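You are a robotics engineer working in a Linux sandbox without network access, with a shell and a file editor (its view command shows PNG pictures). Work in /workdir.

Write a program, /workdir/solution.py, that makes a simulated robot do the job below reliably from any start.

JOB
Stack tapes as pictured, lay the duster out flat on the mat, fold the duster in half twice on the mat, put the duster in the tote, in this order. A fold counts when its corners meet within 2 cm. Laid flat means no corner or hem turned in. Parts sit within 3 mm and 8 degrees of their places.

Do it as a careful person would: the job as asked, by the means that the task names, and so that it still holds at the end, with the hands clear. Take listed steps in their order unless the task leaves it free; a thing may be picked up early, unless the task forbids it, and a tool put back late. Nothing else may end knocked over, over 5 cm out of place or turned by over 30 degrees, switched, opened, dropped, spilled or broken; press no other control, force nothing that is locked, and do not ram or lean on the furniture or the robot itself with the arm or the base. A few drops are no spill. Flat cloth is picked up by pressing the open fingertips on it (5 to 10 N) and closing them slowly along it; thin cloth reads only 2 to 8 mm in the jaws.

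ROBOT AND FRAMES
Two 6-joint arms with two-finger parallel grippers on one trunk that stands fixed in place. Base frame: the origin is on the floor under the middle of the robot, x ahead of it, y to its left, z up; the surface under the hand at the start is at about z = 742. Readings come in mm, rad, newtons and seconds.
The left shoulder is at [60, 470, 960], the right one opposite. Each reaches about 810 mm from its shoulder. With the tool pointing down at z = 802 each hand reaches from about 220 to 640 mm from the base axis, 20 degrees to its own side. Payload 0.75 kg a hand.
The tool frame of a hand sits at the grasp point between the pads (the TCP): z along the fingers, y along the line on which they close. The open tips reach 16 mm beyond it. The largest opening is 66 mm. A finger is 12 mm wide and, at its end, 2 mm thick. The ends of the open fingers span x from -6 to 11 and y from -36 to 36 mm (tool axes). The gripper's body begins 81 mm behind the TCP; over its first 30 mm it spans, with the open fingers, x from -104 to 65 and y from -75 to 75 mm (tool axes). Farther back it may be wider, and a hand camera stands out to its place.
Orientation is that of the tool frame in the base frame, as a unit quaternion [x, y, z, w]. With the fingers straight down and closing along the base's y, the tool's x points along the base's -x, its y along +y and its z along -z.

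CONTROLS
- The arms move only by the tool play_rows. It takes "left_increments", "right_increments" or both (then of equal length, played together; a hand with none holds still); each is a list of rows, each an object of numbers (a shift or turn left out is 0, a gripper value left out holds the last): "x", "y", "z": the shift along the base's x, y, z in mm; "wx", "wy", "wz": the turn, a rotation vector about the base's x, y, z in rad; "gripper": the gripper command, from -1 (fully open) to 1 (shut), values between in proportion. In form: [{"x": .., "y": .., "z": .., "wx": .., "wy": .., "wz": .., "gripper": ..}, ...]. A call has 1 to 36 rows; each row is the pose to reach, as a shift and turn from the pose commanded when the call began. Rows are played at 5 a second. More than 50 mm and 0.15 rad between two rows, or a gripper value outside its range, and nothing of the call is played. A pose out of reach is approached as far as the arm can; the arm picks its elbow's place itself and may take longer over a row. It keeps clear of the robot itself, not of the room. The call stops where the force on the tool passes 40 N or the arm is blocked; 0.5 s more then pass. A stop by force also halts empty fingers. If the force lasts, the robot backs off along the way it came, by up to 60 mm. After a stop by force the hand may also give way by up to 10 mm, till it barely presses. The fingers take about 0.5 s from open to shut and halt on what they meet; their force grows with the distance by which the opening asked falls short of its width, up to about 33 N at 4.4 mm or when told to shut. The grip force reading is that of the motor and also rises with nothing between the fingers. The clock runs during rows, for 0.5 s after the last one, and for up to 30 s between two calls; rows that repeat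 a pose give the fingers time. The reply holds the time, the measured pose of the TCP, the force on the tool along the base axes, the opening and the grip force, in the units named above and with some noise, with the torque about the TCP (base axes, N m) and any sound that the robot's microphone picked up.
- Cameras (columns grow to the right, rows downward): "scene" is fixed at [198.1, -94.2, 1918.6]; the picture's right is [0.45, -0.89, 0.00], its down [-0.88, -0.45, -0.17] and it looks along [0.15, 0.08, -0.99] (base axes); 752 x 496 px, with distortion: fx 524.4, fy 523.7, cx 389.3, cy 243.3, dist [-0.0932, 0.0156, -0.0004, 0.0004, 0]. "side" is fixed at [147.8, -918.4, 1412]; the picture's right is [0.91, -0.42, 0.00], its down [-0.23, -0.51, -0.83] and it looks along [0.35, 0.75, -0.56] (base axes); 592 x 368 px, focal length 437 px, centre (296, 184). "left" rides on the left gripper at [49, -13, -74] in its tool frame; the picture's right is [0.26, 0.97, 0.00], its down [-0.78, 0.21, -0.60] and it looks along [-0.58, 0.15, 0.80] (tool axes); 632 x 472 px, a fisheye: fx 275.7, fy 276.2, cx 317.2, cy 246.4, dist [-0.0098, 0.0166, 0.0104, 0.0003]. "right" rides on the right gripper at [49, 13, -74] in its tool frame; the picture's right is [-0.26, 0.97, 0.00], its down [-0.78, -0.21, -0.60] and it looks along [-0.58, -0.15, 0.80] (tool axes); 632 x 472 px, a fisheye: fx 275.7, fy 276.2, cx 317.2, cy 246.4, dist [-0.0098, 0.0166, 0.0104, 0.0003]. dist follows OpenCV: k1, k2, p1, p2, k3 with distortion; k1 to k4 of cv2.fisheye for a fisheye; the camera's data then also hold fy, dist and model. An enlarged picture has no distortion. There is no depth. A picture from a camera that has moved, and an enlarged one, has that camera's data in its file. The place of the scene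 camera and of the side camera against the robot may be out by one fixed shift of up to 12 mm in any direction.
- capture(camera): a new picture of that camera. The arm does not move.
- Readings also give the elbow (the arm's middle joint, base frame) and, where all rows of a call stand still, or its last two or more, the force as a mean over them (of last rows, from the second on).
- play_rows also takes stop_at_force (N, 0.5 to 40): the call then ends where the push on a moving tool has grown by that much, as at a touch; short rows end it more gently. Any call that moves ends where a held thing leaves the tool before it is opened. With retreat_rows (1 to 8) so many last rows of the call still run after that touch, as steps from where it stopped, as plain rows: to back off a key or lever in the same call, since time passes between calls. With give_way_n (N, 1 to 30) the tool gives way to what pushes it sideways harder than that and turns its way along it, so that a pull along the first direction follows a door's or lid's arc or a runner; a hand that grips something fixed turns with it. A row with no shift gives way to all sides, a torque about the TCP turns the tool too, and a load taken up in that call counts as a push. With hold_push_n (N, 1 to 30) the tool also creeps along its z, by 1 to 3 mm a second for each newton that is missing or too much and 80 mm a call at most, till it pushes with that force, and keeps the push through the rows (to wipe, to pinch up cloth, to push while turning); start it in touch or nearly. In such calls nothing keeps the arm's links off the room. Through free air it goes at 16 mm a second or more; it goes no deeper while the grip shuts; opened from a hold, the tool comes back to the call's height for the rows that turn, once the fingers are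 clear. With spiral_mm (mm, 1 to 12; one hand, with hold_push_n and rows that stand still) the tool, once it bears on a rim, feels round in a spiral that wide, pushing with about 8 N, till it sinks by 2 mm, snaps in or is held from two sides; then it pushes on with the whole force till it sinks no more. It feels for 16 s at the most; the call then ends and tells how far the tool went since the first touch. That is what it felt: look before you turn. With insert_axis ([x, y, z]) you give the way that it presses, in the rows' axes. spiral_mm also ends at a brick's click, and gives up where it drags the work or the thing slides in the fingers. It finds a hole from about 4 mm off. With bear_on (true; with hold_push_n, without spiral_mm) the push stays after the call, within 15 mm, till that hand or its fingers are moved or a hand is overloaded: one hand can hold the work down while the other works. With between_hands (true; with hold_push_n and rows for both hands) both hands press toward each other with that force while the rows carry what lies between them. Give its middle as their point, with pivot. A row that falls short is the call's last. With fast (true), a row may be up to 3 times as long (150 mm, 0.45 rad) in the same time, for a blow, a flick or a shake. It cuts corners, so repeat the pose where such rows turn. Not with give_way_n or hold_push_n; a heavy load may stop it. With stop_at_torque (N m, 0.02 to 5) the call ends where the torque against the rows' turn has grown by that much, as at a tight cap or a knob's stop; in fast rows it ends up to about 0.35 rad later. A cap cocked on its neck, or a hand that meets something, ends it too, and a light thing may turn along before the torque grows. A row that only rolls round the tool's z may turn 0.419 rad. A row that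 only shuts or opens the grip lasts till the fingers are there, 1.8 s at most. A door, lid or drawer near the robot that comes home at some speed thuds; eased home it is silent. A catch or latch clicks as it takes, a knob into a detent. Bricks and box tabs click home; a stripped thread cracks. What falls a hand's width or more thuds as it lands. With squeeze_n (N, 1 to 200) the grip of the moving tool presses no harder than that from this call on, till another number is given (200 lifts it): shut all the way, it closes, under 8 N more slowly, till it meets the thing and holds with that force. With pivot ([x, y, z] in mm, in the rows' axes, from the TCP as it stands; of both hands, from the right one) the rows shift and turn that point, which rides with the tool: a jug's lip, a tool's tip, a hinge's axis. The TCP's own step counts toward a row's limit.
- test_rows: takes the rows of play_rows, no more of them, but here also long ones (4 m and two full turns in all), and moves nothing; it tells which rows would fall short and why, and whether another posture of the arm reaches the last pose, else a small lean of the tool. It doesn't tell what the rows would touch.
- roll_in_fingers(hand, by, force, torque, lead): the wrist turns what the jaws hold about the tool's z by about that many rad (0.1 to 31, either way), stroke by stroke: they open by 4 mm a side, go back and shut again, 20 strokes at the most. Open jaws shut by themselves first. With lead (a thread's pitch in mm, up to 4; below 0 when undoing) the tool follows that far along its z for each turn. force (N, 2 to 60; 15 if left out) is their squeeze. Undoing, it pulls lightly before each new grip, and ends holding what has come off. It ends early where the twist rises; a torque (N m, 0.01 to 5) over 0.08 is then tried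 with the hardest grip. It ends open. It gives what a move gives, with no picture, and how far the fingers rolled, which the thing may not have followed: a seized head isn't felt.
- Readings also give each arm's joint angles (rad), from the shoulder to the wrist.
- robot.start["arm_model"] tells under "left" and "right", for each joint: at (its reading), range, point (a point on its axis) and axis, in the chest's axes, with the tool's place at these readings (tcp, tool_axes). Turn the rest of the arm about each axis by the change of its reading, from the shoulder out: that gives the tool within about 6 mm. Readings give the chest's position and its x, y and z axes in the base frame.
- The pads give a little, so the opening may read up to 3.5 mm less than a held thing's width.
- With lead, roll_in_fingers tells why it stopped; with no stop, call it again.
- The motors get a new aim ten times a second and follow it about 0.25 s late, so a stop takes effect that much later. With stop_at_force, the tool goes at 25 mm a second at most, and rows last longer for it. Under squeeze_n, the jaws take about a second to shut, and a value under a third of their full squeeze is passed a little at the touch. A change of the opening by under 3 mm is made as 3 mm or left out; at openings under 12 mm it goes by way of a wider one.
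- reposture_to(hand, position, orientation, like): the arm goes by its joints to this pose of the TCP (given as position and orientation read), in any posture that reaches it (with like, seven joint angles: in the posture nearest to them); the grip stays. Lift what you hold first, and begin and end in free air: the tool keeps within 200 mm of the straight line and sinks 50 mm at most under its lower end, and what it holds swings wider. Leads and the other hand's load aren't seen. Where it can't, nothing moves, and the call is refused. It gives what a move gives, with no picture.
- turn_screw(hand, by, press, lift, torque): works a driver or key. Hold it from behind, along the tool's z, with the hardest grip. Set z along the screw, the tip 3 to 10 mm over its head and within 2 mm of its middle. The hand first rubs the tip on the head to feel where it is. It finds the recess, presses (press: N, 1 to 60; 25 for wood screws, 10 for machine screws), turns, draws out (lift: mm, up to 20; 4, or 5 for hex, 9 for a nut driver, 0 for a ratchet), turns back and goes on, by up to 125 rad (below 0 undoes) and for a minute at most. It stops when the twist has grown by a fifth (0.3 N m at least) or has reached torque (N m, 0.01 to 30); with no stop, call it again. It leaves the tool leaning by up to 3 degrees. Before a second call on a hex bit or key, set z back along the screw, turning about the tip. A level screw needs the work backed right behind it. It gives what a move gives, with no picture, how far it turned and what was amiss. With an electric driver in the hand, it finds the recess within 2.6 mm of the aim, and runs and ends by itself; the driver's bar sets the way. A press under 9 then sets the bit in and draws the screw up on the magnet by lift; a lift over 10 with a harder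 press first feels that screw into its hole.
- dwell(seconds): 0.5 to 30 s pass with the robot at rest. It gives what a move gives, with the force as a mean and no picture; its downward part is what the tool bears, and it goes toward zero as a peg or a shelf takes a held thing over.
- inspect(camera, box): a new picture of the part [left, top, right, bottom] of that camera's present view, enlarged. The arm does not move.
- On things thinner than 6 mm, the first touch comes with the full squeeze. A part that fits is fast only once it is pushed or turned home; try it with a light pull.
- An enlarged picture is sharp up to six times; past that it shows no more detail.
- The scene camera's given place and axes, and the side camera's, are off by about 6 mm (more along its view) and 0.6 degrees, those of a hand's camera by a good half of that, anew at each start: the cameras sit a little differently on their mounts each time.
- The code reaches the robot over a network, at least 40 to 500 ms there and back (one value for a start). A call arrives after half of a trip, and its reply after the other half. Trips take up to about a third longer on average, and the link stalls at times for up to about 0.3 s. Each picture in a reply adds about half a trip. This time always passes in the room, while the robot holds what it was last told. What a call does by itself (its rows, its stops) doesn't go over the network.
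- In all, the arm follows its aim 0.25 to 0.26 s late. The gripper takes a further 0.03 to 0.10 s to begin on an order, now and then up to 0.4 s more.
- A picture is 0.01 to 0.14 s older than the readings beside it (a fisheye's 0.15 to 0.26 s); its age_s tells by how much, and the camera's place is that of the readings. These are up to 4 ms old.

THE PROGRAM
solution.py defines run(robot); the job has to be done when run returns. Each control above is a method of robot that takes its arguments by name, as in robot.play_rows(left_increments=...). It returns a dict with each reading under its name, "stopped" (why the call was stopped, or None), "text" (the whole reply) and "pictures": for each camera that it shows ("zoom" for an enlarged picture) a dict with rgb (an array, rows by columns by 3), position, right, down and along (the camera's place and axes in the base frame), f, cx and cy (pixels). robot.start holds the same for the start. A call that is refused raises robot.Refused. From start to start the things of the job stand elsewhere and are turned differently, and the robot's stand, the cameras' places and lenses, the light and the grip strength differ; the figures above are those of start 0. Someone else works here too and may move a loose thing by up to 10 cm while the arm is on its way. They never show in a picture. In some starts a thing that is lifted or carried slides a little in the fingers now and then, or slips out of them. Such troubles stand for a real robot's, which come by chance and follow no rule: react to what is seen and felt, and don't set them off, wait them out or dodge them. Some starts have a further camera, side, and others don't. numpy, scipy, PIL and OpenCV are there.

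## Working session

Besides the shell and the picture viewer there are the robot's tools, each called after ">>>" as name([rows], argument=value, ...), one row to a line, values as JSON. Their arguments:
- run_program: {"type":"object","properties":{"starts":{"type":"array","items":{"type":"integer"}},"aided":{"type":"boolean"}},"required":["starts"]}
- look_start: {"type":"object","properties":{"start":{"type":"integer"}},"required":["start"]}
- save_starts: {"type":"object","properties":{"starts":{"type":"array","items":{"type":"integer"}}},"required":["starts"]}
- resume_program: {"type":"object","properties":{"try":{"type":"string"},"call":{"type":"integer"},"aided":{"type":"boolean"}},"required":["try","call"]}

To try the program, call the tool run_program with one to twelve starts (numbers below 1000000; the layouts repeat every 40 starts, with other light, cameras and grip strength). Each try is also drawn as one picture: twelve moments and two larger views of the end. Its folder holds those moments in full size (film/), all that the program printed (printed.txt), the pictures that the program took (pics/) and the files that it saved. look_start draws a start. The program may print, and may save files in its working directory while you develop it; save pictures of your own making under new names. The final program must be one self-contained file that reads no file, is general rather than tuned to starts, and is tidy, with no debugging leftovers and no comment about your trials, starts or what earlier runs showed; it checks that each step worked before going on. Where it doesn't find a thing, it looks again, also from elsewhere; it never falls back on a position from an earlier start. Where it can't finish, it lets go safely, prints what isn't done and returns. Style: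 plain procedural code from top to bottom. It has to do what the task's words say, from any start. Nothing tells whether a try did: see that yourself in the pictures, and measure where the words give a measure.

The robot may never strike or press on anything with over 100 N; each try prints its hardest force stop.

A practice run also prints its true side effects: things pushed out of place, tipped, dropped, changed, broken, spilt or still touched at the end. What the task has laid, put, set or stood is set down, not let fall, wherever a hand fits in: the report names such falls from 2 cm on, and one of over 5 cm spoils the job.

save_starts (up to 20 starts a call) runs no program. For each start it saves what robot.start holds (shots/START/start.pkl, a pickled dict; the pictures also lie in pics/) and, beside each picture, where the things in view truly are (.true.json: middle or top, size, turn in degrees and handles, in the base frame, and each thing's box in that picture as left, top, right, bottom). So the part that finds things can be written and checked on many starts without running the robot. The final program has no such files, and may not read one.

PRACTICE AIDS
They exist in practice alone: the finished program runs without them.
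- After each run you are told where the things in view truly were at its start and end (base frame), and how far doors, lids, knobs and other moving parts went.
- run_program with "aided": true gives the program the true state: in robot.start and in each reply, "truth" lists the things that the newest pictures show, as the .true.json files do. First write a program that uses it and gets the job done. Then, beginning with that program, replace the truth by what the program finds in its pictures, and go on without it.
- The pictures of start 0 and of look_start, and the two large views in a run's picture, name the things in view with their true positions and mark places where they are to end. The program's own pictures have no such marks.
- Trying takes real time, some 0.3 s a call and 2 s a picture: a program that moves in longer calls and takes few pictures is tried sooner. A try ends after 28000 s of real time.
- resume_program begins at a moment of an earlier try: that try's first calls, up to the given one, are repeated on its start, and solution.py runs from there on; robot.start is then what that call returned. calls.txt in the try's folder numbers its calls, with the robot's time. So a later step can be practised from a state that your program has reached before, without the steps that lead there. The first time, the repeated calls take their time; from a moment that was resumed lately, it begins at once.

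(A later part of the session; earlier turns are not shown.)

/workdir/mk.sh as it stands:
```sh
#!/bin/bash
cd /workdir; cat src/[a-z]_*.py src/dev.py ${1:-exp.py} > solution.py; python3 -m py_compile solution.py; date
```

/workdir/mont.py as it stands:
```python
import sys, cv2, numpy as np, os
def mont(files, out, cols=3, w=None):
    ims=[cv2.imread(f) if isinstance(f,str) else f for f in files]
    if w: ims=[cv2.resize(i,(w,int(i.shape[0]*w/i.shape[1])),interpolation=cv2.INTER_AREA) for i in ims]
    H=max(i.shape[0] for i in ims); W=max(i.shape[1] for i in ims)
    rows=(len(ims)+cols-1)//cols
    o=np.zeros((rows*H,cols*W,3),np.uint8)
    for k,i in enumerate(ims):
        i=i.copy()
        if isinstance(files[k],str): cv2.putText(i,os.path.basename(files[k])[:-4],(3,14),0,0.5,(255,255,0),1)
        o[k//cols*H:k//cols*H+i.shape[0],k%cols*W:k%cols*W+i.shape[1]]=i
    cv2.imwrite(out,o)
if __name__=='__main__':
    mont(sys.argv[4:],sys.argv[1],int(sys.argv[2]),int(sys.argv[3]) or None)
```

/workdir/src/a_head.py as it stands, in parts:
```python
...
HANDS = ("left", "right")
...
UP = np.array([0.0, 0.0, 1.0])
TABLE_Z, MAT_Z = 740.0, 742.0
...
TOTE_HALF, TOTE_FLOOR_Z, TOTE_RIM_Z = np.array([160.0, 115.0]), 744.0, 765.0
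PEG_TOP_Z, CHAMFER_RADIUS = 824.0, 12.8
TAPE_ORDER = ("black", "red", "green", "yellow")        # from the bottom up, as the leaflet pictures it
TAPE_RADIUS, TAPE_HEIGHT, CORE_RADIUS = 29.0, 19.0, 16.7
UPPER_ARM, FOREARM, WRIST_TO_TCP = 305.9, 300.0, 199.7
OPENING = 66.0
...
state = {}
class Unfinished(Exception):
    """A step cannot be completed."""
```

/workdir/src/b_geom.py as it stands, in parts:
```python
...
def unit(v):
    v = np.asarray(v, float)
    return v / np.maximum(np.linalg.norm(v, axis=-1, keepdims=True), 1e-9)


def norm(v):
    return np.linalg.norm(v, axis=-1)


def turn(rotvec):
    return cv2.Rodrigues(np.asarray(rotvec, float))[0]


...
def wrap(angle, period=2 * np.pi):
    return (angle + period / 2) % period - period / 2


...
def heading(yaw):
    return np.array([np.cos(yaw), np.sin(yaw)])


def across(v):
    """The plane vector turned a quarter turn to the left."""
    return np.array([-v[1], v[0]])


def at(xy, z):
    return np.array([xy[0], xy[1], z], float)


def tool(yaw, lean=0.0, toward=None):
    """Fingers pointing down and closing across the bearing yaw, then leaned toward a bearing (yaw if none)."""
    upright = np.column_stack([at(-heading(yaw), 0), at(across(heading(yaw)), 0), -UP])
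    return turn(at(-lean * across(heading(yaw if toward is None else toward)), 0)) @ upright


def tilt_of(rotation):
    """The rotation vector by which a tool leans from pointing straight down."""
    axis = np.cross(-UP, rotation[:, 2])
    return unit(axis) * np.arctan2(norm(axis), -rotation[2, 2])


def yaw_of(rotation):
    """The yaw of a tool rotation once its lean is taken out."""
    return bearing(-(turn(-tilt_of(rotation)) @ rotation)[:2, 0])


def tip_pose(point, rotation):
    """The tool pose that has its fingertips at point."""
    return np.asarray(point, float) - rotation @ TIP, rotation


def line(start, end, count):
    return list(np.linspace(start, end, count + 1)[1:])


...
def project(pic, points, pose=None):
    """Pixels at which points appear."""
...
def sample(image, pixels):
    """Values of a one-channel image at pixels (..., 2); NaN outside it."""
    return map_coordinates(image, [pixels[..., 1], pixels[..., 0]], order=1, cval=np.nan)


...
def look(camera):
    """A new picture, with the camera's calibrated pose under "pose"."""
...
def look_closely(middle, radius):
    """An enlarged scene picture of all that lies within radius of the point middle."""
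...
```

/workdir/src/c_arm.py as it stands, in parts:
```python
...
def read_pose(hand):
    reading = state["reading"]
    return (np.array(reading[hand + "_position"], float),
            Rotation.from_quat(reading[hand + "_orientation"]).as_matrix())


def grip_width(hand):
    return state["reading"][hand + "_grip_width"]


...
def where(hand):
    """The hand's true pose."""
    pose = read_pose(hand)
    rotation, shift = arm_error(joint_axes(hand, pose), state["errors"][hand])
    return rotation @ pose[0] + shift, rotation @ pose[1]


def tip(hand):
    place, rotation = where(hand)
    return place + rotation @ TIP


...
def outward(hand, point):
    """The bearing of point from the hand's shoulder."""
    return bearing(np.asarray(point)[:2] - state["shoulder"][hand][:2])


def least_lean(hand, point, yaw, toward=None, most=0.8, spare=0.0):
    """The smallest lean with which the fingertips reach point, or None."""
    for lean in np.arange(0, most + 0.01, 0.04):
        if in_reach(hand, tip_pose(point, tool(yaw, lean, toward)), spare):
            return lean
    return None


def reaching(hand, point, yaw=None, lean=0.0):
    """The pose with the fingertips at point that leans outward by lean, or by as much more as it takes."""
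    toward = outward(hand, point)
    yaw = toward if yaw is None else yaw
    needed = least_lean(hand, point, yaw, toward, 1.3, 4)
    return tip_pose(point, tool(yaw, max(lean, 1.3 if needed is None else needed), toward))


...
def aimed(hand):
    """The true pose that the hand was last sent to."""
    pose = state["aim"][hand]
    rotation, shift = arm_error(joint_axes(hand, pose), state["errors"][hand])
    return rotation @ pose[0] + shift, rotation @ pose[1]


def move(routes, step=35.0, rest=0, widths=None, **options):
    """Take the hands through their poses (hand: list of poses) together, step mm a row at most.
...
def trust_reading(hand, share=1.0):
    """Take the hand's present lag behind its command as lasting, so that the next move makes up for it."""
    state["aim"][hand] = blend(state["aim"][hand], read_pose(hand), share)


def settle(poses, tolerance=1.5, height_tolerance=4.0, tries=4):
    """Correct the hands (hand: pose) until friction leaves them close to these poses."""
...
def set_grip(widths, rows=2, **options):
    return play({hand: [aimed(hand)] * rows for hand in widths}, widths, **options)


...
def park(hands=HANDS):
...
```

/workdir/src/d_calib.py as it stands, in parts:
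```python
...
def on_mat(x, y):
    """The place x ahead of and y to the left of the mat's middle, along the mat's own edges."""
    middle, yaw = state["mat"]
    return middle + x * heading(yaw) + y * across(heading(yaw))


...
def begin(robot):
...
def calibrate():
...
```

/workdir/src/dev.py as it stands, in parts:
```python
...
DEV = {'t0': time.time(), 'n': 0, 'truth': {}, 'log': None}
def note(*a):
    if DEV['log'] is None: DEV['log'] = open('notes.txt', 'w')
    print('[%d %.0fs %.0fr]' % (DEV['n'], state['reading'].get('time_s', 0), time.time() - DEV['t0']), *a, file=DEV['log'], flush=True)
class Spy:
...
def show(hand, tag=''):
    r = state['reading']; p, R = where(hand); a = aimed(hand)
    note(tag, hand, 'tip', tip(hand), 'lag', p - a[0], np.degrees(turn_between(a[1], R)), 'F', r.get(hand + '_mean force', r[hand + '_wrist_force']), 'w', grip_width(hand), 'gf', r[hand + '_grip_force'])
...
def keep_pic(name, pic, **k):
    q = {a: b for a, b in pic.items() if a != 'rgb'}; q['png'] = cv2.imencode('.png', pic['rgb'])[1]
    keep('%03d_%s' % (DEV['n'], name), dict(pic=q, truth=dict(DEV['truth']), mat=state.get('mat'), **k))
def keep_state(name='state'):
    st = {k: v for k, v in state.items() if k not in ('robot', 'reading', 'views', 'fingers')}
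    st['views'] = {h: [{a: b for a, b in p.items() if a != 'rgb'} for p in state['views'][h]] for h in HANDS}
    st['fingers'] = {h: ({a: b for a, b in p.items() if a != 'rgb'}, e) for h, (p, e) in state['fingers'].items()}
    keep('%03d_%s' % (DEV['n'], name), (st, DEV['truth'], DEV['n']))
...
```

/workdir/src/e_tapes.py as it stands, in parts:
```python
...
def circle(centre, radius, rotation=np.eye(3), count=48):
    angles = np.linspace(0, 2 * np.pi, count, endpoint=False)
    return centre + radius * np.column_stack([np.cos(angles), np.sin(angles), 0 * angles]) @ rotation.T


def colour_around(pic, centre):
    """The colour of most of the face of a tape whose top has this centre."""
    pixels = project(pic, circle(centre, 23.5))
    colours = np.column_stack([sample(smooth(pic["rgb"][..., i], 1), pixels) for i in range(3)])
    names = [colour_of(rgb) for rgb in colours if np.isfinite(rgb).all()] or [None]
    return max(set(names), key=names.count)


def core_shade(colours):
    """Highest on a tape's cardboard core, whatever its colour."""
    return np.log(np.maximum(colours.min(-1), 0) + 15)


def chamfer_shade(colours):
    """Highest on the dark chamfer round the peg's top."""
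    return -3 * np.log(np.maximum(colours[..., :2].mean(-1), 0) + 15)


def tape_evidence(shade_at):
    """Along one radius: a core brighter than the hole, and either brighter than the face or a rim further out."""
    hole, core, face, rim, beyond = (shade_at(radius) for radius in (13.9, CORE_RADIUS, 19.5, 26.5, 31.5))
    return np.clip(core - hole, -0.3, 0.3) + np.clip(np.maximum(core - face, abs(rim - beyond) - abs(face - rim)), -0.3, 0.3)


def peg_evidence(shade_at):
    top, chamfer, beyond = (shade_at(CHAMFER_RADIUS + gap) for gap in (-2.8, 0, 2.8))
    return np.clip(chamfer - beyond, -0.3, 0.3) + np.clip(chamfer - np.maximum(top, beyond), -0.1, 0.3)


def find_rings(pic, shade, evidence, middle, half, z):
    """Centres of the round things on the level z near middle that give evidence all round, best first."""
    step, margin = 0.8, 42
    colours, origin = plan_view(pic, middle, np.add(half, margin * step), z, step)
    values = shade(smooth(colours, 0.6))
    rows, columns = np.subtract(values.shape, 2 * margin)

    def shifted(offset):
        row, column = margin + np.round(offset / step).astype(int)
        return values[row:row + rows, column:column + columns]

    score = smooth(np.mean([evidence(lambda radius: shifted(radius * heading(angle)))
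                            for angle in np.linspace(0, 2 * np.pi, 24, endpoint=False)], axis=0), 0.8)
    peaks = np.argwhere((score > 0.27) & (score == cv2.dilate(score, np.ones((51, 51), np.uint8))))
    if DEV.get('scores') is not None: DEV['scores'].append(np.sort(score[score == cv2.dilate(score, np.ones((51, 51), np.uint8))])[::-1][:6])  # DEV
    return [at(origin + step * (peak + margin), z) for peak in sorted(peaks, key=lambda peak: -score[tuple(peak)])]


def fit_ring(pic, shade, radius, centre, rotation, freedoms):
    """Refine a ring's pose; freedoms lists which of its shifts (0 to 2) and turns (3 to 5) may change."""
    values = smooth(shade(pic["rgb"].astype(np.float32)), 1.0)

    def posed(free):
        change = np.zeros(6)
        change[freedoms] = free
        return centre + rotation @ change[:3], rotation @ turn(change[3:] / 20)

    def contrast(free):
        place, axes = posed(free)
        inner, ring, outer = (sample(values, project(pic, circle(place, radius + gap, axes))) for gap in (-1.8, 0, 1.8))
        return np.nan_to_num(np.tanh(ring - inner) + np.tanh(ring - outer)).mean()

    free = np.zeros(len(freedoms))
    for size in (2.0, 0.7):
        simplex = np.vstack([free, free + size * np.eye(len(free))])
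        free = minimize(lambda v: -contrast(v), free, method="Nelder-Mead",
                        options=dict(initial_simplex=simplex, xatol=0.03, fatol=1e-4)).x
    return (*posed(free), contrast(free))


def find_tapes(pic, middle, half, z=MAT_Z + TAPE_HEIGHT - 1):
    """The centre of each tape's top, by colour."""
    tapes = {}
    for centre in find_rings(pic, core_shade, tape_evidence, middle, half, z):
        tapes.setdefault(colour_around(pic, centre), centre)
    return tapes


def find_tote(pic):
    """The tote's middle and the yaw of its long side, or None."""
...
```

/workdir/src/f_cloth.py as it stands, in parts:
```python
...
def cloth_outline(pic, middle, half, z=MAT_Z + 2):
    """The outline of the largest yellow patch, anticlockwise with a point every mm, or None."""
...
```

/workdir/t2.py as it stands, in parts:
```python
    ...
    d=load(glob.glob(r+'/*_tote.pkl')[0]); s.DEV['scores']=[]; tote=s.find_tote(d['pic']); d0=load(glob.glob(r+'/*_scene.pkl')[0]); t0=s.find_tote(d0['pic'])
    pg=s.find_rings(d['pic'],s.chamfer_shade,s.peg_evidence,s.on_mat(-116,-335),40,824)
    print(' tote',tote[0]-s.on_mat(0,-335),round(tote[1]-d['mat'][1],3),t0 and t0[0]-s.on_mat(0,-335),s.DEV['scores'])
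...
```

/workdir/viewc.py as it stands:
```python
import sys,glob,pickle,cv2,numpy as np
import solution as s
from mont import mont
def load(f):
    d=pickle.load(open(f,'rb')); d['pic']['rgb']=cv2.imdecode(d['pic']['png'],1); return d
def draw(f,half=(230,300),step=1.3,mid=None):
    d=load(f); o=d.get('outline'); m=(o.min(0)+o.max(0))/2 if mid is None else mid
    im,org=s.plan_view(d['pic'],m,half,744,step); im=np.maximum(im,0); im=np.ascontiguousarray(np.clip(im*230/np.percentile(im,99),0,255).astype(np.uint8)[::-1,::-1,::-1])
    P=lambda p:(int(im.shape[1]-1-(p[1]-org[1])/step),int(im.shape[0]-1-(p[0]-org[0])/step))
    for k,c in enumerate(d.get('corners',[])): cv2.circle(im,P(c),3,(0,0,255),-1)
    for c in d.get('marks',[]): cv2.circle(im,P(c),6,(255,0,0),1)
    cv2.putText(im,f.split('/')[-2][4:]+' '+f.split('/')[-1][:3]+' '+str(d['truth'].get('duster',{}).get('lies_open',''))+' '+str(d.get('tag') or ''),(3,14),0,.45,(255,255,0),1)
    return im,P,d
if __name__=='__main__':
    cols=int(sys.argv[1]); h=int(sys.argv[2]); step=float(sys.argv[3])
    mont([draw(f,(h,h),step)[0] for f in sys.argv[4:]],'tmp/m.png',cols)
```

```bash
cd /workdir && cat > t3.py <<'E'
import glob,cv2,numpy as np, solution as s, time
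from viewc import load
np.set_printoptions(precision=1)
for r in sorted(glob.glob('runs/007_*')):
    out=[]
    for f in sorted(glob.glob(r+'/*held.pkl'))[:14]:
        d=load(f); P,R=d['at']; tip=P+R@s.TIP; s.DEV['scores']=[]
        c=s.find_rings(d['pic'],s.core_shade,s.tape_evidence,tip,15,tip[2]+15)
        if not c: out.append('miss %.2f'%s.DEV['scores'][0][0]); continue
        c,Q,k=s.fit_ring(d['pic'],s.core_shade,16.7,c[0],s.turn([0,0,s.yaw_of(R)]),[0,1,2,4])
        out.append('%s %.1f(%.2f %.1f)'%(R.T@(c-P),np.degrees(np.arcsin((R.T@Q[:,2])[0])),s.DEV['scores'][0][0],k))
    print(r[-7:],*out[:7]); print('       ',*out[7:])
E
python3 t3.py
```

```text
_start0 [ 5.6  0.2 -0.6] 0.1(0.52 1.4) [ 4.7  0.3 -0.8] -3.4(0.35 1.1) [ 0.5  0.1 -1.1] 1.0(0.52 1.7) [ 0.4  0.  -1.2] 1.1(0.55 1.5) [-0.3 -0.1 -0.4] 0.1(0.42 1.0) [-0.6  0.3 -0.9] -1.1(0.42 1.0) [-0.4  0.4 -1.1] 0.2(0.43 1.1)
        [2.7 0.8 1.2] 0.3(0.50 1.3) [1.9 0.7 1.2] -3.3(0.34 1.0) [4.4 0.2 1.1] 0.4(0.57 1.6) [ 4.2 -0.1  1.5] 0.8(0.55 1.4) [3.9 0.2 2.1] 1.4(0.39 0.9) [3.4 0.2 1.2] -3.4(0.33 0.9) [3.6 0.3 1.3] -0.6(0.42 1.0)
start11 [-0.1  0.4 -1.3] 0.7(0.49 1.4) [-0.7  0.5 -1.5] -2.8(0.37 1.1) [ 5.1 -0.1  3.8] 0.3(0.51 1.6) [ 5.  -0.3  3.4] -0.1(0.44 1.5) [ 5.3 -0.3  3.6] -0.9(0.34 1.1) miss 0.25 [ 5.  -0.3  3.8] -1.2(0.35 1.2)
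        [ 3.1  0.6 -1. ] 0.1(0.47 1.3) [ 2.4  0.7 -1.3] -3.5(0.39 1.0) [ 2.8 -0.7  1.7] 0.2(0.57 1.5) [ 3.1 -0.1  1.8] 0.4(0.53 1.3) [ 3.  -0.5  2. ] 0.2(0.40 1.0) [ 2.5 -0.7  1.7] -2.1(0.36 0.8) [ 2.8 -0.3  2.3] -0.3(0.45 1.1)
start17 [2.6 0.3 0.4] -6.9(0.53 1.4) [1.8 0.7 0.3] -9.5(0.37 1.0) [ 0.7 -0.1 -1.4] 1.4(0.52 1.6) [ 0.5  0.4 -1.5] 1.0(0.54 1.5) [ 0.4  0.2 -1.5] 0.5(0.49 1.4) [ 0.7  0.2 -1.4] 0.2(0.46 1.3) [ 0.3  0.2 -0.9] 0.9(0.50 1.3)
        [ 2.8  0.6 -0.2] -7.4(0.50 1.2) [ 2.1  0.6 -0.4] -9.6(0.40 1.0) [1.7 0.1 0.6] 0.8(0.57 1.5) [1.4 0.  0.9] 0.7(0.55 1.4) [1.4 0.7 0.7] 0.7(0.48 1.3) [1.1 0.1 0.8] 0.2(0.47 1.1) [1.3 0.3 1.2] 0.3(0.49 1.2)
_start2 [ 1.8  0.5 -0.3] 0.1(0.53 1.4) [ 0.8  0.4 -0.5] -3.1(0.36 1.1) [-0.  -0.4 -0.7] 1.0(0.56 1.6) [-0.3 -0.7 -1. ] 1.0(0.56 1.5) [-0.6 -0.3 -0.9] -1.4(0.42 1.1) [-1.1 -0.6 -0.8] -1.2(0.41 1.0) [-0.5 -0.3 -0.5] 0.6(0.52 1.3)
        [3.5 0.4 1.7] -0.6(0.49 1.2) [2.8 0.4 1.6] -3.2(0.37 1.0) [ 1.5 -0.3  0.1] 1.1(0.58 1.5) [ 1.4 -0.3 -0.2] 1.1(0.56 1.3) [ 0.8 -0.  -0.2] -2.2(0.39 0.9) [ 0.6 -0.1 -0.4] -1.7(0.41 0.9) [0.8 0.  0.2] 0.8(0.50 1.1)
_start4 [4.2 0.7 0.4] 0.7(0.58 1.5) [3.5 1.3 0.1] -2.7(0.30 0.9) [ 1.6 -0.5  0.5] 0.8(0.57 1.6) [ 1.4 -0.4  0.3] 0.7(0.56 1.5) [ 0.7 -0.7  0.5] -1.4(0.41 1.2) [ 0.9 -0.9  0.4] -0.8(0.43 1.2) [ 1.3 -1.3 -0.1] -0.4(0.52 1.3)
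        [5.4 1.  2.1] 0.5(0.51 1.1) [5.  0.8 1.6] -1.9(0.35 0.8) [ 2.6 -0.6  1.2] 1.0(0.58 1.6) [ 1.8 -0.4  0.1] 0.7(0.56 1.4) miss 0.22 miss 0.23 miss 0.21
_start5 [4.  0.6 1.1] -0.3(0.51 1.4) [2.7 1.  0.9] -3.3(0.34 1.1) [ 2.4 -0.2  1.4] 0.2(0.57 1.6) [2.4 0.2 1.4] 0.1(0.51 1.4) miss 0.24 miss 0.25 miss 0.25
        [ 1.4  0.7 -0.9] 1.0(0.54 1.5) [ 0.8  0.7 -1.2] -2.7(0.36 0.9) [3.4 0.  0.2] 0.1(0.57 1.5) [ 3.6 -0.2  0.1] -0.0(0.56 1.4) [ 3.  -0.4  0.3] -0.4(0.38 0.9) [ 3.2 -0.2  0. ] -1.5(0.43 0.9) [ 2.9 -0.5  0.1] -0.5(0.50 1.1)
_start6 [2.3 0.1 0.3] -1.7(0.57 1.5) miss 0.18 miss 0.19 miss 0.17 miss 0.20 miss 0.18 miss 0.20
        [ 3.  -0.5  0. ] -2.2(0.50 1.3) [2.1 0.2 0.1] -5.5(0.36 1.0) [ 2.1 -0.3  1.7] 0.2(0.57 1.5) [ 1.9 -0.3  1.9] 0.4(0.52 1.3) [2.4 0.1 1.9] 0.5(0.39 1.1) [ 1.9 -0.1  1.9] -0.6(0.40 1.1) [ 2.3 -0.   1.9] -0.6(0.50 1.2)
_start8 [ 2.8  0.4 -1.2] 0.5(0.49 1.3) [ 1.9  0.4 -1.5] -2.9(0.37 1.0) [ 3.  -0.6  2.4] 0.3(0.56 1.7) [ 2.8 -0.3  2.1] 0.7(0.53 1.6) [3.5 0.2 2.5] 0.7(0.43 1.2) [2.8 0.1 2.6] -1.0(0.35 1.1) [ 3.  -0.   2.4] -0.2(0.43 1.2)
        [ 2.7  0.2 -1.6] 0.6(0.49 1.0) [ 1.7  0.5 -1.3] -2.8(0.35 0.7) [ 2.5 -0.3 -0.8] 0.6(0.52 1.6) [ 2.3 -0.5 -0.8] 0.9(0.56 1.4) [ 2.5  0.1 -0.3] 1.3(0.43 1.0) [ 2.5  0.3 -0.9] -0.6(0.41 0.9) [ 2.   0.2 -0.2] 0.8(0.45 1.0)
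```

```bash
cd /workdir && python3 - <<'E'
p='/workdir/src/e_tapes.py'; s=open(p).read()
old=s[s.index('def core_shade'):s.index('def find_rings')]
s=s.replace(old,'''def core_shade(colours):
    """Brightness in which a tape's cardboard core stands out from its face, whatever its colour."""
    return np.log(np.maximum(colours.min(-1), 0) + 15)


def peg_shade(colours):
    """Brightness in which the peg's top stands out from the chamfer round it."""
    return 3 * np.log(np.maximum(colours[..., :2].mean(-1), 0) + 15)


def tape_evidence(shade_at):
    """Along one radius: a core brighter than the hole, and either brighter than the face or a rim further out."""
    hole, core, face, rim, beyond = (shade_at(radius) for radius in (13.9, 16.7, 19.5, 26.5, 31.5))
    return np.clip(core - hole, -0.3, 0.3) + np.clip(np.maximum(core - face, abs(rim - beyond) - abs(face - rim)), -0.3, 0.3)


def held_tape_evidence(shade_at):
    """Along one radius: a core brighter than the face, whatever shows through the hole."""
    return np.clip(2 * (shade_at(16.7) - shade_at(19.3)), -0.6, 0.6)


def peg_evidence(shade_at):
    top, chamfer, beyond = (shade_at(radius) for radius in (10.0, 12.8, 15.6))
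    return 1.3 * (np.clip(beyond - chamfer, -0.3, 0.3) + np.clip(np.minimum(top, beyond) - chamfer, -0.1, 0.3))


''')
s=s.replace("score > 0.27","score > 0.33")
s=s.replace('''Refine a ring's pose; freedoms lists which of its shifts (0 to 2) and turns (3 to 5) may change."""''','''Refine the pose of a circle that is bright within; freedoms lists the shifts (0 to 2) and turns (3 to 5) to vary."""''')
s=s.replace('''        inner, ring, outer = (sample(values, project(pic, circle(place, radius + gap, axes))) for gap in (-1.8, 0, 1.8))
        return np.nan_to_num(np.tanh(ring - inner) + np.tanh(ring - outer)).mean()''','''        inner, outer = (sample(values, project(pic, circle(place, radius + gap, axes))) for gap in (-0.6, 0.6))
        return np.nan_to_num(np.tanh(1.5 * (inner - outer))).mean()''')
open(p,'w').write(s)
p='/workdir/src/a_head.py'; s=open(p).read()
s=s.replace("PEG_TOP_Z, CHAMFER_RADIUS = 824.0, 12.8","PEG_OFFSET, PEG_TOP_Z, PEG_TOP_RADIUS = 116.0, 824.0, 11.3").replace("19.0, 16.7","19.0, 17.6")
open(p,'w').write(s)
E
./mk.sh; sed -i 's/s.tape_evidence/s.held_tape_evidence/; s/16.7/17.6/' t3.py; python3 t3.py; sed -i 's/chamfer_shade/peg_shade/g; s/12.8/11.3/; s/16.7/17.6/' t2.py;  python3 t2.py | grep "peg\|over" | sed 's/np.float32//g; s/(\[/[/g; s/\])/]/g' | cut -c1-250
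```

```text
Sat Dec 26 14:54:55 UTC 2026
_start0 [ 5.5  0.3 -0.5] 0.6(0.52 0.9) [ 5.2  0.3 -0.4] 0.8(0.58 0.9) [ 0.4  0.1 -1.1] 1.1(0.42 0.9) [ 0.5  0.  -1.3] 1.2(0.51 0.9) [ 0.1 -0.1 -0.8] 0.8(0.57 0.8) [-0.3  0.3 -0.8] 0.7(0.56 0.9) [-0.   0.4 -1.6] 0.1(0.48 0.8)
        [3.  0.7 0.8] 0.7(0.58 0.9) [3.  0.5 0.8] 0.7(0.59 0.9) [4.5 0.2 0.8] 0.4(0.53 0.8) [ 4.4 -0.   1. ] 0.5(0.57 0.8) [4.1 0.4 1.3] 0.4(0.55 0.7) [3.9 0.2 1.4] 0.4(0.58 0.8) [3.9 0.3 1. ] 0.3(0.55 0.7)
start11 [-0.1  0.4 -1.3] 1.5(0.49 0.9) [-0.   0.5 -1.2] 1.4(0.57 0.9) [ 5.5 -0.   2.9] 0.1(0.57 0.9) [ 5.5 -0.3  2.6] -0.1(0.56 0.9) [ 5.7 -0.2  2.9] -0.9(0.50 0.8) [ 5.7 -0.2  3.3] -0.8(0.53 0.8) [ 5.5 -0.3  3.2] -0.1(0.54 0.8)
        [ 3.2  0.6 -1.1] 0.8(0.49 0.8) [ 3.3  0.6 -1.2] 1.3(0.55 0.8) [ 3.3 -0.7  0.9] 0.4(0.57 0.8) [3.6 0.  0.9] 0.4(0.58 0.8) [ 3.5 -0.4  0.9] -0.4(0.56 0.7) [ 3.  -0.6  1. ] -1.2(0.56 0.7) [ 3.5 -0.2  1.3] 0.3(0.57 0.7)
start17 [ 3.2  0.2 -0.5] -6.5(0.56 0.9) [ 2.8  0.5 -0.4] -6.5(0.59 0.9) [ 0.8 -0.  -1.6] 1.2(0.41 0.9) [ 0.6  0.4 -1.8] 1.1(0.52 0.9) [ 0.6  0.2 -1.5] 1.7(0.52 0.9) [ 0.9  0.3 -1.4] 1.7(0.53 0.9) [ 0.5  0.1 -1.1] 1.5(0.51 0.9)
        [ 3.3  0.5 -0.8] -6.2(0.55 0.8) [ 3.1  0.5 -1. ] -6.2(0.58 0.8) [1.9 0.2 0.1] 0.4(0.50 0.8) [1.7 0.1 0.3] 0.5(0.58 0.9) [1.7 0.7 0.3] 1.2(0.55 0.8) [1.5 0.1 0.4] 1.1(0.57 0.8) [1.8 0.4 0.8] 0.8(0.56 0.8)
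_start2 [ 2.   0.5 -0.6] 0.9(0.54 0.9) [ 1.7  0.2 -0.7] 0.9(0.58 0.9) [ 0.3 -0.4 -1.2] 1.1(0.47 0.9) [-0.1 -0.6 -1.3] 1.2(0.55 0.9) [-0.2 -0.2 -0.9] 1.0(0.56 0.9) [-0.7 -0.5 -0.9] 0.6(0.55 0.9) [-0.2 -0.2 -0.8] 1.3(0.54 0.9)
        [3.8 0.4 1.6] 0.9(0.57 0.7) [3.8 0.3 1.4] 0.8(0.57 0.8) [ 1.8 -0.2 -0.5] 1.3(0.52 0.8) [ 1.9 -0.2 -1.1] 0.7(0.56 0.8) [ 1.4  0.1 -0.4] 1.1(0.57 0.8) [ 1.1 -0.  -0.8] -0.1(0.56 0.7) [ 1.3  0.1 -0.4] 1.4(0.55 0.7)
_start4 [ 4.4  0.6 -0.2] 0.8(0.54 0.9) [ 4.3  1.  -0.3] 0.7(0.59 0.9) [ 1.7 -0.5  0.3] 0.7(0.54 0.9) [ 1.5 -0.4  0.2] 0.9(0.58 0.9) [ 1.2 -0.6  0.5] 0.8(0.58 0.9) [ 1.5 -0.8  0.2] 0.5(0.57 0.9) [ 1.6 -1.3 -0.2] 0.8(0.55 0.9)
        [5.6 1.1 1.9] 1.9(0.54 0.7) [5.4 0.9 1.7] 1.9(0.57 0.7) [ 2.9 -0.5  0.7] 0.8(0.55 0.9) [ 2.1 -0.3 -0.3] 0.8(0.57 0.9) [ 2.4 -0.6  5.8] -0.7(0.41 0.8) [ 2.2 -0.7  5.6] -1.1(0.37 0.8) [ 2.2 -0.3  5.9] -0.5(0.45 0.8)
_start5 [4.1 0.6 1.1] 0.5(0.58 0.9) [3.6 0.7 0.7] 0.6(0.58 0.9) [ 2.8 -0.1  0.7] 0.2(0.57 0.9) [2.7 0.3 0.7] 0.2(0.58 0.9) [ 2.7 -0.5  5.1] -1.1(0.44 0.9) [ 2.4 -0.3  5.2] -1.6(0.41 0.8) [ 2.5 -0.4  5.1] -0.9(0.51 0.8)
        [ 1.7  0.5 -1.5] 0.7(0.45 0.9) [ 1.9  0.5 -1.7] 0.6(0.58 0.9) [ 3.8  0.2 -0.7] 0.0(0.51 0.8) [ 4.  -0.1 -0.7] 0.1(0.58 0.8) [ 3.5 -0.3 -0.6] -0.6(0.56 0.8) [ 3.8 -0.2 -0.6] -0.8(0.57 0.7) [ 3.5 -0.4 -0.7] 0.1(0.54 0.8)
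_start6 [ 2.6  0.1 -0.1] -1.5(0.54 0.9) miss 0.10 miss 0.06 miss 0.03 miss 0.15 miss 0.18 miss 0.15
        [ 3.2 -0.5 -0.2] -1.4(0.53 0.8) [ 3.2  0.  -0.4] -1.6(0.58 0.8) [ 2.5 -0.1  0.9] 0.1(0.57 0.8) [ 2.3 -0.1  1.2] 0.4(0.58 0.8) [2.9 0.2 1.1] 0.4(0.57 0.8) [2.6 0.  1.1] 0.3(0.58 0.8) [2.8 0.1 1.3] 0.4(0.58 0.8)
_start8 [ 3.1  0.4 -1.6] 1.5(0.48 0.8) [ 2.8  0.3 -1.8] 1.3(0.56 0.9) [ 3.  -0.5  2.2] -0.2(0.57 1.0) [ 2.8 -0.3  1.7] 0.2(0.58 1.0) [3.4 0.1 2.5] 0.3(0.55 0.9) [2.9 0.  2.8] 0.2(0.58 0.9) [ 3.  -0.1  2.5] 0.3(0.56 0.8)
        miss 0.30 [ 2.5  0.4 -1.5] 1.5(0.43 0.5) [ 2.6 -0.2 -1.1] 0.1(0.41 0.9) [ 2.6 -0.3 -1.4] 0.1(0.52 0.9) [ 2.8  0.2 -1.1] -0.2(0.51 0.7) [ 2.8  0.4 -1.2] 0.5(0.55 0.7) [ 2.6  0.3 -1.1] -0.1(0.47 0.7)
 peg ([0.6 , 0.21], [-0.11,  0.58, -0.14], (0.93)) [0.24 0.15] ([0.51, 0.24], [ 0.36,  1.07, -0.3 ], (0.95)) ([0.52, 0.14], [-0.11,  0.59, -0.23], (0.95))
 over ([0.49, 0.24, 0.18], 'b', [ 0.48, -0.06,  0.08], (0.56)) ([0.57, 0.18, 0.18], 'b', [0.67, 0.44, 0.26], (0.81)) ([0.48, 0.2 , 0.19], 'y', [0.21, 0.5 , 1.07], (0.59)) ([0.58, 0.18, 0.18], 'y', [0.54, 0.03, 1.45], (0.67))
 peg ([0.54, 0.13], [-0.02, -0.16,  1.35], (0.89)) [0.24 0.15] ([0.47, 0.18], [ 0.05, -0.19,  1.44], (0.93)) ([0.5 , 0.12], [-0.07, -0.27,  1.65], (0.92))
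 over ([0.5 , 0.31, 0.21], 'b', [-0.32,  0.9 ,  1.79], (0.58)) ([0.57, 0.16, 0.16], 'b', [0.37, 0.02, 2.57], (0.77)) ([0.55, 0.47, 0.23], 'gy', [-0.32,  1.26,  3.28], (0.41)) ([0.57, 0.17, 0.16], 'y', [ 0.38, -0.18,  3.05], (0.65))
 peg ([0.45, 0.22], [ 0.45,  0.16, -0.43], (0.95)) [0.27 0.15] ([0.47, 0.2 ], [ 0.22, -0.02, -0.29], (0.97)) ([0.47, 0.14], [ 0.35,  0.23, -0.34], (0.96))
 over ([0.59, 0.48, 0.19], 'gb', [-0.58,  0.41,  3.57], (0.77)) ([0.57, 0.2 , 0.17], 'b', [-0.13, -0.03,  0.19], (0.76)) ([0.51, 0.25, 0.19], 'y', [-0.64,  0.1 ,  2.68], (0.48)) ([0.58, 0.43, 0.18], 'yb', [ 0.24, -0.37,  0.72], (0.59))
 peg ([0.49, 0.23], [-0.58,  0.64,  1.07], (0.94)) [0.25 0.17] ([0.46, 0.23], [-0.39,  0.54,  1.05], (0.95)) ([0.46], [-0.47,  0.67,  1.37], (0.95))
 over ([0.51, 0.19, 0.17], 'b', [-0.23,  0.37,  1.62], (0.64)) ([0.58, 0.19, 0.16], 'b', [ 0.37, -0.13,  1.76], (0.81)) ([0.47, 0.41, 0.23], 'yg', [ 0.38, -0.42,  2.55], (0.31)) ([0.58, 0.2 , 0.15], 'y', [-0.22,  0.27,  2.07], (0.64))
 peg ([0.49, 0.26], [0.51, 0.09, 0.11], (0.96)) [0.25 0.17] ([0.49, 0.22], [ 0.58, -0.  ,  0.03], (0.97)) ([0.48, 0.26], [ 0.62,  0.08, -0.  ], (0.97))
 over ([0.56, 0.18, 0.16], 'b', [-0.47, -0.41,  2.64], (0.82)) ([0.57, 0.16, 0.15], 'b', [0.67, 0.45, 0.26], (0.82)) ([0.54, 0.26, 0.23], 'y', [-1.51,  1.55,  3.7 ], (0.33)) ([0.58, 0.19, 0.18], 'y', [0.46, 0.07, 1.3 ], (0.66))
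 peg ([0.51, 0.13], [-0.32,  0.23,  0.57], (0.93)) [0.24 0.16] ([0.5 , 0.19], [-0.18,  0.27,  0.22], (0.93)) ([0.5 , 0.21], [-0.34,  0.47,  0.38], (0.94))
 over ([0.58, 0.48, 0.21], 'yb', [0.86, 0.02, 0.76], (0.65)) ([0.58, 0.16, 0.15], 'b', [-0.3 , -0.04,  2.32], (0.76)) ([0.54, 0.21, 0.2 ], 'y', [0.27, 0.12, 1.7 ], (0.65)) ([0.57, 0.16, 0.16], 'y', [-0.27, -0.84,  2.93], (0.63))
 peg ([0.5 , 0.24], [ 0.56, -0.1 , -0.38], (0.95)) [0.24 0.12] ([0.53, 0.23], [ 0.65, -0.01,  0.35], (0.93)) ([0.5 , 0.12], [ 0.83, -0.08, -0.02], (0.96))
 over ([0.49, 0.2 , 0.19], 'b', [-0.22, -0.49,  2.24], (0.79)) ('MISS', [0.24, 0.2 ], [] ([0.56, 0.45, 0.21], 'by', [-0.68,  0.04,  2.7 ], (0.55)) ([0.58, 0.16, 0.15], 'y', [0.81, 0.53, 1.83], (0.58))
 peg ([0.6 , 0.22], [0.32, 0.41, 0.76], (0.95)) [0.25 0.13] ([0.56, 0.2 ], [0.29, 0.4 , 0.09], (0.94)) ([0.53, 0.16], [0.22, 0.59, 0.6 ], (0.95))
 over ([0.46, 0.23, 0.21], 'b', [-0.9 ,  0.58,  3.18], (0.41)) ([0.58, 0.18, 0.16], 'b', [ 0.18,  0.4 , -0.02], (0.85)) ([0.5 , 0.46, 0.2 ], 'ry', [-2.34,  1.49,  7.75], (0.23)) ([0.57, 0.18, 0.16], 'y', [0.31, 0.46, 0.9 ], (0.67))
```

```bash
cd /workdir && python3 - <<'E'
p='/workdir/src/e_tapes.py'; s=open(p).read()
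old=s[s.index('def peg_evidence'):s.index('def find_rings')]
s=s.replace(old,'''def peg_evidence(shade_at):
    """Along one radius: an even top, a darker chamfer and then something else."""
    middle, top, chamfer, beyond = (shade_at(radius) for radius in (7.5, 10.0, 12.7, 15.6))
    return 1.3 * np.clip(top - chamfer - abs(middle - top), -0.3, 0.3) + 0.7 * np.minimum(abs(beyond - chamfer), 0.3)


''')
s+='''def tote_point(x, y):
    middle, yaw = state["tote"]
    return middle + x * heading(yaw) + y * across(heading(yaw))


def see_tote():
    """Clear the view and note where the tote stands now."""
    park()
    for pic in (lambda: look("scene"), lambda: look_closely(at(on_mat(0, -335), MAT_Z), 330), lambda: look("right")):
        state["tote"] = find_tote(pic())
        if state["tote"]:
            return
    raise Unfinished("the tote was not found")


def is_stacked(level):
    """Whether the tape of this level shows on the peg."""
    top = at(tote_point(-PEG_OFFSET, 0), TOTE_FLOOR_Z + (level + 1) * TAPE_HEIGHT)
    return colour_around(look_closely(top, 90), top) == TAPE_ORDER[level]


def see_tapes(colour):
    """The loose tapes, searched for until the one of this colour is among them."""
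    tapes = {}
    for camera, y in (("scene", 330), ("scene", -160), ("left", 350), ("left", 80), ("right", -100), ("right", -335)):
        middle = at(on_mat(0, y), MAT_Z)
        if camera in HANDS:
            move({camera: [reaching(camera, at(on_mat(0, y), 940))]}, step=45, rest=2)
        found = find_tapes(look(camera) if camera in HANDS else look_closely(middle, 330), middle, (220, 290))
        tapes.update({name: top for name, top in found.items() if norm(top[:2] - tote_point(-PEG_OFFSET, 0)) > 30})
        park()
        if colour in tapes:
            return tapes
    raise Unfinished("the %s tape was not found" % colour)


# ---------------------------------------------------------------- stacking the tapes

def handover_spot():
    """A place on the mat that both hands reach."""
    return np.array([on_mat(-130, 0)[0], state["shoulder"]["right"][1] + 440])


def tape_grip(hand, top, obstacles):
    """The rotation in which the hand can take the tape with most room for its fingers, or None."""
    obstacles = obstacles[norm(obstacles - top[:2]) > TAPE_RADIUS + 3]
    spot = at(handover_spot(), MAT_Z)
    needed = least_lean(hand, spot, outward(hand, spot), spare=8) if hand == "left" else 0.0
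    options = []
    for twist in np.linspace(-1.5, 1.5, 21):
        yaw = outward(hand, top) + twist
        lean = least_lean(hand, at(top, MAT_Z), yaw, most=0.6, spare=8)
        if lean is not None:
            room = min(norm(obstacles - top[:2] - side * 36 * across(heading(yaw))).min() for side in (-1, 1))
            options.append((max(0, 17 - room) + 2 * abs(twist) + 5 * lean, yaw, max(lean, needed)))
    return tool(*min(options)[1:]) if options else None


def obstacles_round(colour, tapes):
    """Points on the outline of everything that a finger should not land on."""
    walls = [(-160, -115), (160, -115), (160, 115), (-160, 115), (-160, -115), (-70, -115), (-70, 115)]
    parts = [line(tote_point(*a), tote_point(*b), 60) for a, b in zip(walls, walls[1:])]
    parts.append(circle(at(tote_point(-PEG_OFFSET, 0), 0), TAPE_RADIUS)[:, :2])
    parts += [circle(top, TAPE_RADIUS)[:, :2] for name, top in tapes.items() if name != colour]
    duster = cloth_outline(state["scene"], on_mat(0, 100), (260, 560))
    return np.vstack(parts + ([] if duster is None else [duster]))


def holds_tape(hand):
    return 50 < grip_width(hand) < 61


def held_tape(hand):
    """The pose of the held tape's top."""
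    place, rotation = where(hand)
    return place + rotation @ state["held"][0], rotation @ state["held"][1]


def note_held_tape(hand, top, axes):
    place, rotation = where(hand)
    state["held"] = rotation.T @ (top - place), rotation.T @ axes


def measure_held_tape(hand, pic):
    """See how the tape sits in the fingers now."""
    top, axes = held_tape(hand)
    guesses = [centre for drop in (0, 4, 8, 12, -4)
               for centre in find_rings(pic, core_shade, held_tape_evidence, top, 14, top[2] - drop)[:1]]
    fits = [fit_ring(pic, core_shade, CORE_RADIUS, centre, axes, [0, 1, 2, 4]) for centre in guesses]
    if fits:
        note_held_tape(hand, *max(fits, key=lambda fit: fit[2])[:2])
    note('held', hand, len(fits), state['held'][0], np.degrees(np.arcsin(state['held'][1][0, 2])).round(1), [round(float(f[2]), 2) for f in fits])  # DEV


def tape_pose(hand, xy, z):
    """The hand's pose that holds the tape level over xy with its underside at z."""
    rotation = turn(outward(hand, xy) * UP) @ state["held"][1].T
    return at(xy, z + TAPE_HEIGHT) - rotation @ state["held"][0], rotation


def carry_tape(hand, stops, step=30.0, rest=0, **options):
    """Take the tape through stops (xy, underside); tells whether it is still held."""
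    move({hand: [tape_pose(hand, *stop) for stop in stops]}, step, rest, **options)
    return holds_tape(hand)


def underside(hand):
    return held_tape(hand)[0][2] - TAPE_HEIGHT


def pick_tape(hand, colour, tapes):
    """Grip the tape across its rim; tells whether that worked."""
    for _ in range(4):
        top = tapes[colour]
        rotation = tape_grip(hand, top, obstacles_round(colour, tapes))
        if rotation is None:
            return False
        far = norm(tip(hand)[:2] - top[:2]) > 40
        route = [reaching(hand, at(point, 880), yaw_of(rotation)) for point in (tip(hand), top)] if far else []
        move({hand: route[tip(hand)[2] > 880:] + [tip_pose(top + 42 * UP, rotation)]}, rest=1, widths={hand: OPENING})
        seen = find_tapes(look(hand), top, 130)
        note('pick', hand, colour, top, seen.get(colour), 'twist %.2f' % wrap(yaw_of(rotation) - outward(hand, top)), 'lean %.2f' % norm(tilt_of(rotation)))  # DEV
        if colour not in seen:
            return False
        tapes.update(seen)
        if norm(seen[colour] - top) < 10:
            break
    else:
        return False
    top = tapes[colour]
    grip = at(top[:2] + 1.5 * heading(outward(hand, top)), top[2] - 15)
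    trust_reading(hand)
    move({hand: [tip_pose(grip + 25 * UP, rotation)]}, step=12, rest=1)
    settle({hand: tip_pose(grip + 23 * UP, rotation)}, 2.0, 5.0, 2)
    trust_reading(hand)
    move({hand: [tip_pose(grip, rotation)]}, step=12, rest=1)
    show(hand, 'round tape %s' % grip)  # DEV
    if tip(hand)[2] > grip[2] + 6:
        return False
    set_grip({hand: 0.0}, 3)
    note_held_tape(hand, top, turn(yaw_of(rotation) * UP))
    return holds_tape(hand)


def lower_tape(hand, xy, z):
    """Lower the held tape until its underside rests at z; tells whether it got there."""
    for _ in range(3):
        state["aim"][hand][0][2] = read_pose(hand)[0][2]
        if not carry_tape(hand, [(xy, z - 1.5)], 10, 1, stop_at_force=20):
            return False
        show(hand, 'lowered %.1f' % (underside(hand) - z))  # DEV
        if underside(hand) < z + 3:
            return True
    return False


def hand_over_tape():
    """The left hand sets its tape down where the right one reaches it."""
    spot, here = handover_spot(), held_tape("left")[0][:2]
    if not carry_tape("left", [(here, MAT_Z + 50), ((spot[0], 0.7 * here[1] + 0.3 * spot[1]), MAT_Z + 42), (spot, MAT_Z + 30)], rest=1):
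        return False
    measure_held_tape("left", look("left"))
    return lower_tape("left", spot, MAT_Z) or holds_tape("left")


def find_peg():
    """With a tape in the right hand, look straight down on the peg; its place, or None."""
    rough = tote_point(-PEG_OFFSET, 0)
    view, here = rough + 45 * heading(outward("right", rough)), held_tape("right")[0][:2]
    beside = view + unit(here - view) * min(norm(here - view), 170)
    way = [(here, MAT_Z + 50), (beside, MAT_Z + 60)] if underside("right") < PEG_TOP_Z else []
    if not carry_tape("right", way + [(beside if way else here, PEG_TOP_Z + 35), (view, PEG_TOP_Z + 24)], rest=1):
        return None
    pic = look("right")
    measure_held_tape("right", pic)
    keep_pic('peg', pic)  # DEV
    for centre in find_rings(pic, peg_shade, peg_evidence, rough, 20, PEG_TOP_Z):
        return fit_ring(pic, peg_shade, PEG_TOP_RADIUS, centre, np.eye(3), [0, 1])[0][:2]
    return None


def thread_tape(level):
    """Slide the right hand's tape down the peg onto the stack; tells whether it got there."""
    for _ in range(4):
        peg = find_peg()
        note('peg', peg, tote_point(-PEG_OFFSET, 0))  # DEV
        if not holds_tape("right"):
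            return False
        if peg is None:
            carry_tape("right", [(on_mat(-100, -100), PEG_TOP_Z + 30)])
            state["tote"] = find_tote(look("scene")) or state["tote"]
            continue
        trust_reading("right")
        carry_tape("right", [(peg, PEG_TOP_Z + 12)], 20, 1)
        settle({"right": tape_pose("right", peg, PEG_TOP_Z + 7)}, 1.2, 4.0, 3)
        trust_reading("right")
        note('over peg', held_tape('right')[0] - at(peg, PEG_TOP_Z + 19))  # DEV
        if not carry_tape("right", [(peg, PEG_TOP_Z - 12)], 7, 1, stop_at_force=15):
            return False
        note('on peg', held_tape('right')[0] - at(peg, PEG_TOP_Z + 19)); show('right')  # DEV
        if underside("right") < PEG_TOP_Z - 7 and lower_tape("right", peg, TOTE_FLOOR_Z + level * TAPE_HEIGHT):
            return True
        carry_tape("right", [(held_tape("right")[0][:2], PEG_TOP_Z + 40)], 15)
    if holds_tape("right"):
        carry_tape("right", [(handover_spot(), PEG_TOP_Z + 30), (handover_spot(), MAT_Z + 25)])
        lower_tape("right", handover_spot(), MAT_Z)
    return False


def leave_tape(hand):
    """Open the hand and lift it straight off."""
    if grip_width(hand) < 62:
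        set_grip({hand: OPENING}, 2)
    place, rotation = aimed(hand)
    move({hand: [(at(place, max(place[2], 890)), rotation)]}, step=25)


def stack_tape(level):
    colour = TAPE_ORDER[level]
    for _ in range(8):
        see_tote()
        if is_stacked(level):
            return
        state["scene"] = look("scene")
        tapes = see_tapes(colour)
        top = tapes[colour]
        if least_lean("right", at(top, MAT_Z), outward("right", top), most=0.2, spare=8) is None:
            passed = pick_tape("left", colour, tapes) and hand_over_tape()
            leave_tape("left")
            if not passed:
                continue
            tapes[colour] = at(handover_spot(), MAT_Z + TAPE_HEIGHT)
            park()
        if pick_tape("right", colour, tapes):
            thread_tape(level)
        leave_tape("right")
    raise Unfinished("the %s tape could not be put on the peg" % colour)


'''
open(p,'w').write(s)
E
cat > exp.py <<'E'
def run(robot):
    robot=Spy(robot); begin(robot); calibrate()
    for level in range(4):
        stack_tape(level); keep_state()
E
./mk.sh; python3 t2.py | grep "peg" | sed 's/np.float32//g; s/(\[/[/g; s/\])/]/g' | cut -c1-250
```

```text
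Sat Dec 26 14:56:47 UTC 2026
 peg ([0.55, 0.25], [-0.11,  0.58, -0.14], (0.93)) ([0.34, 0.33], [ 2.45,  0.81, -2.41], (0.56)) ([0.55, 0.24], [ 0.36,  1.07, -0.32], (0.95)) ([0.56, 0.28], [-0.11,  0.59, -0.23], (0.95))
 peg ([0.56, 0.16], [-0.02, -0.16,  1.35], (0.89)) [0.3  0.27] ([0.57, 0.24], [ 0.05, -0.19,  1.44], (0.93)) ([0.57, 0.3 ], [-0.07, -0.27,  1.65], (0.92))
 peg ([0.56, 0.26], [ 0.45,  0.16, -0.43], (0.95)) [0.31 0.27] ([0.56, 0.2 ], [ 0.22, -0.02, -0.29], (0.97)) ([0.55, 0.24], [ 0.35,  0.23, -0.32], (0.96))
 peg ([0.57, 0.2 ], [-0.58,  0.64,  1.07], (0.94)) ([0.37, 0.27], [-26.97,  19.67,  14.57], (0.57)) ([0.56, 0.31], [-0.39,  0.54,  1.04], (0.95)) ([0.57, 0.25], [-0.47,  0.67,  1.37], (0.95))
 peg ([0.56, 0.19], [0.51, 0.09, 0.11], (0.96)) [0.28 0.28] ([0.56, 0.25], [ 0.58, -0.  ,  0.03], (0.97)) ([0.56, 0.24], [ 0.62,  0.08, -0.  ], (0.97))
 peg ([0.55, 0.23], [-0.32,  0.23,  0.57], (0.93)) ([0.35, 0.27], [-27.46,  18.85,  15.95], (0.56)) ([0.55, 0.24], [-0.18,  0.27,  0.22], (0.93)) ([0.56, 0.24], [-0.34,  0.47,  0.38], (0.94))
 peg ([0.56, 0.21], [ 0.56, -0.1 , -0.38], (0.95)) [0.31 0.3 ] ([0.56, 0.16], [ 0.65, -0.01,  0.35], (0.93)) ([0.56, 0.22], [ 0.83, -0.08, -0.02], (0.96))
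 peg ([0.56, 0.19], [0.32, 0.41, 0.76], (0.95)) ([0.37, 0.32], [-24.66,  22.43,  16.89], (0.56)) ([0.55, 0.24], [0.29, 0.4 , 0.09], (0.94)) ([0.56, 0.24], [0.22, 0.59, 0.6 ], (0.95))
```

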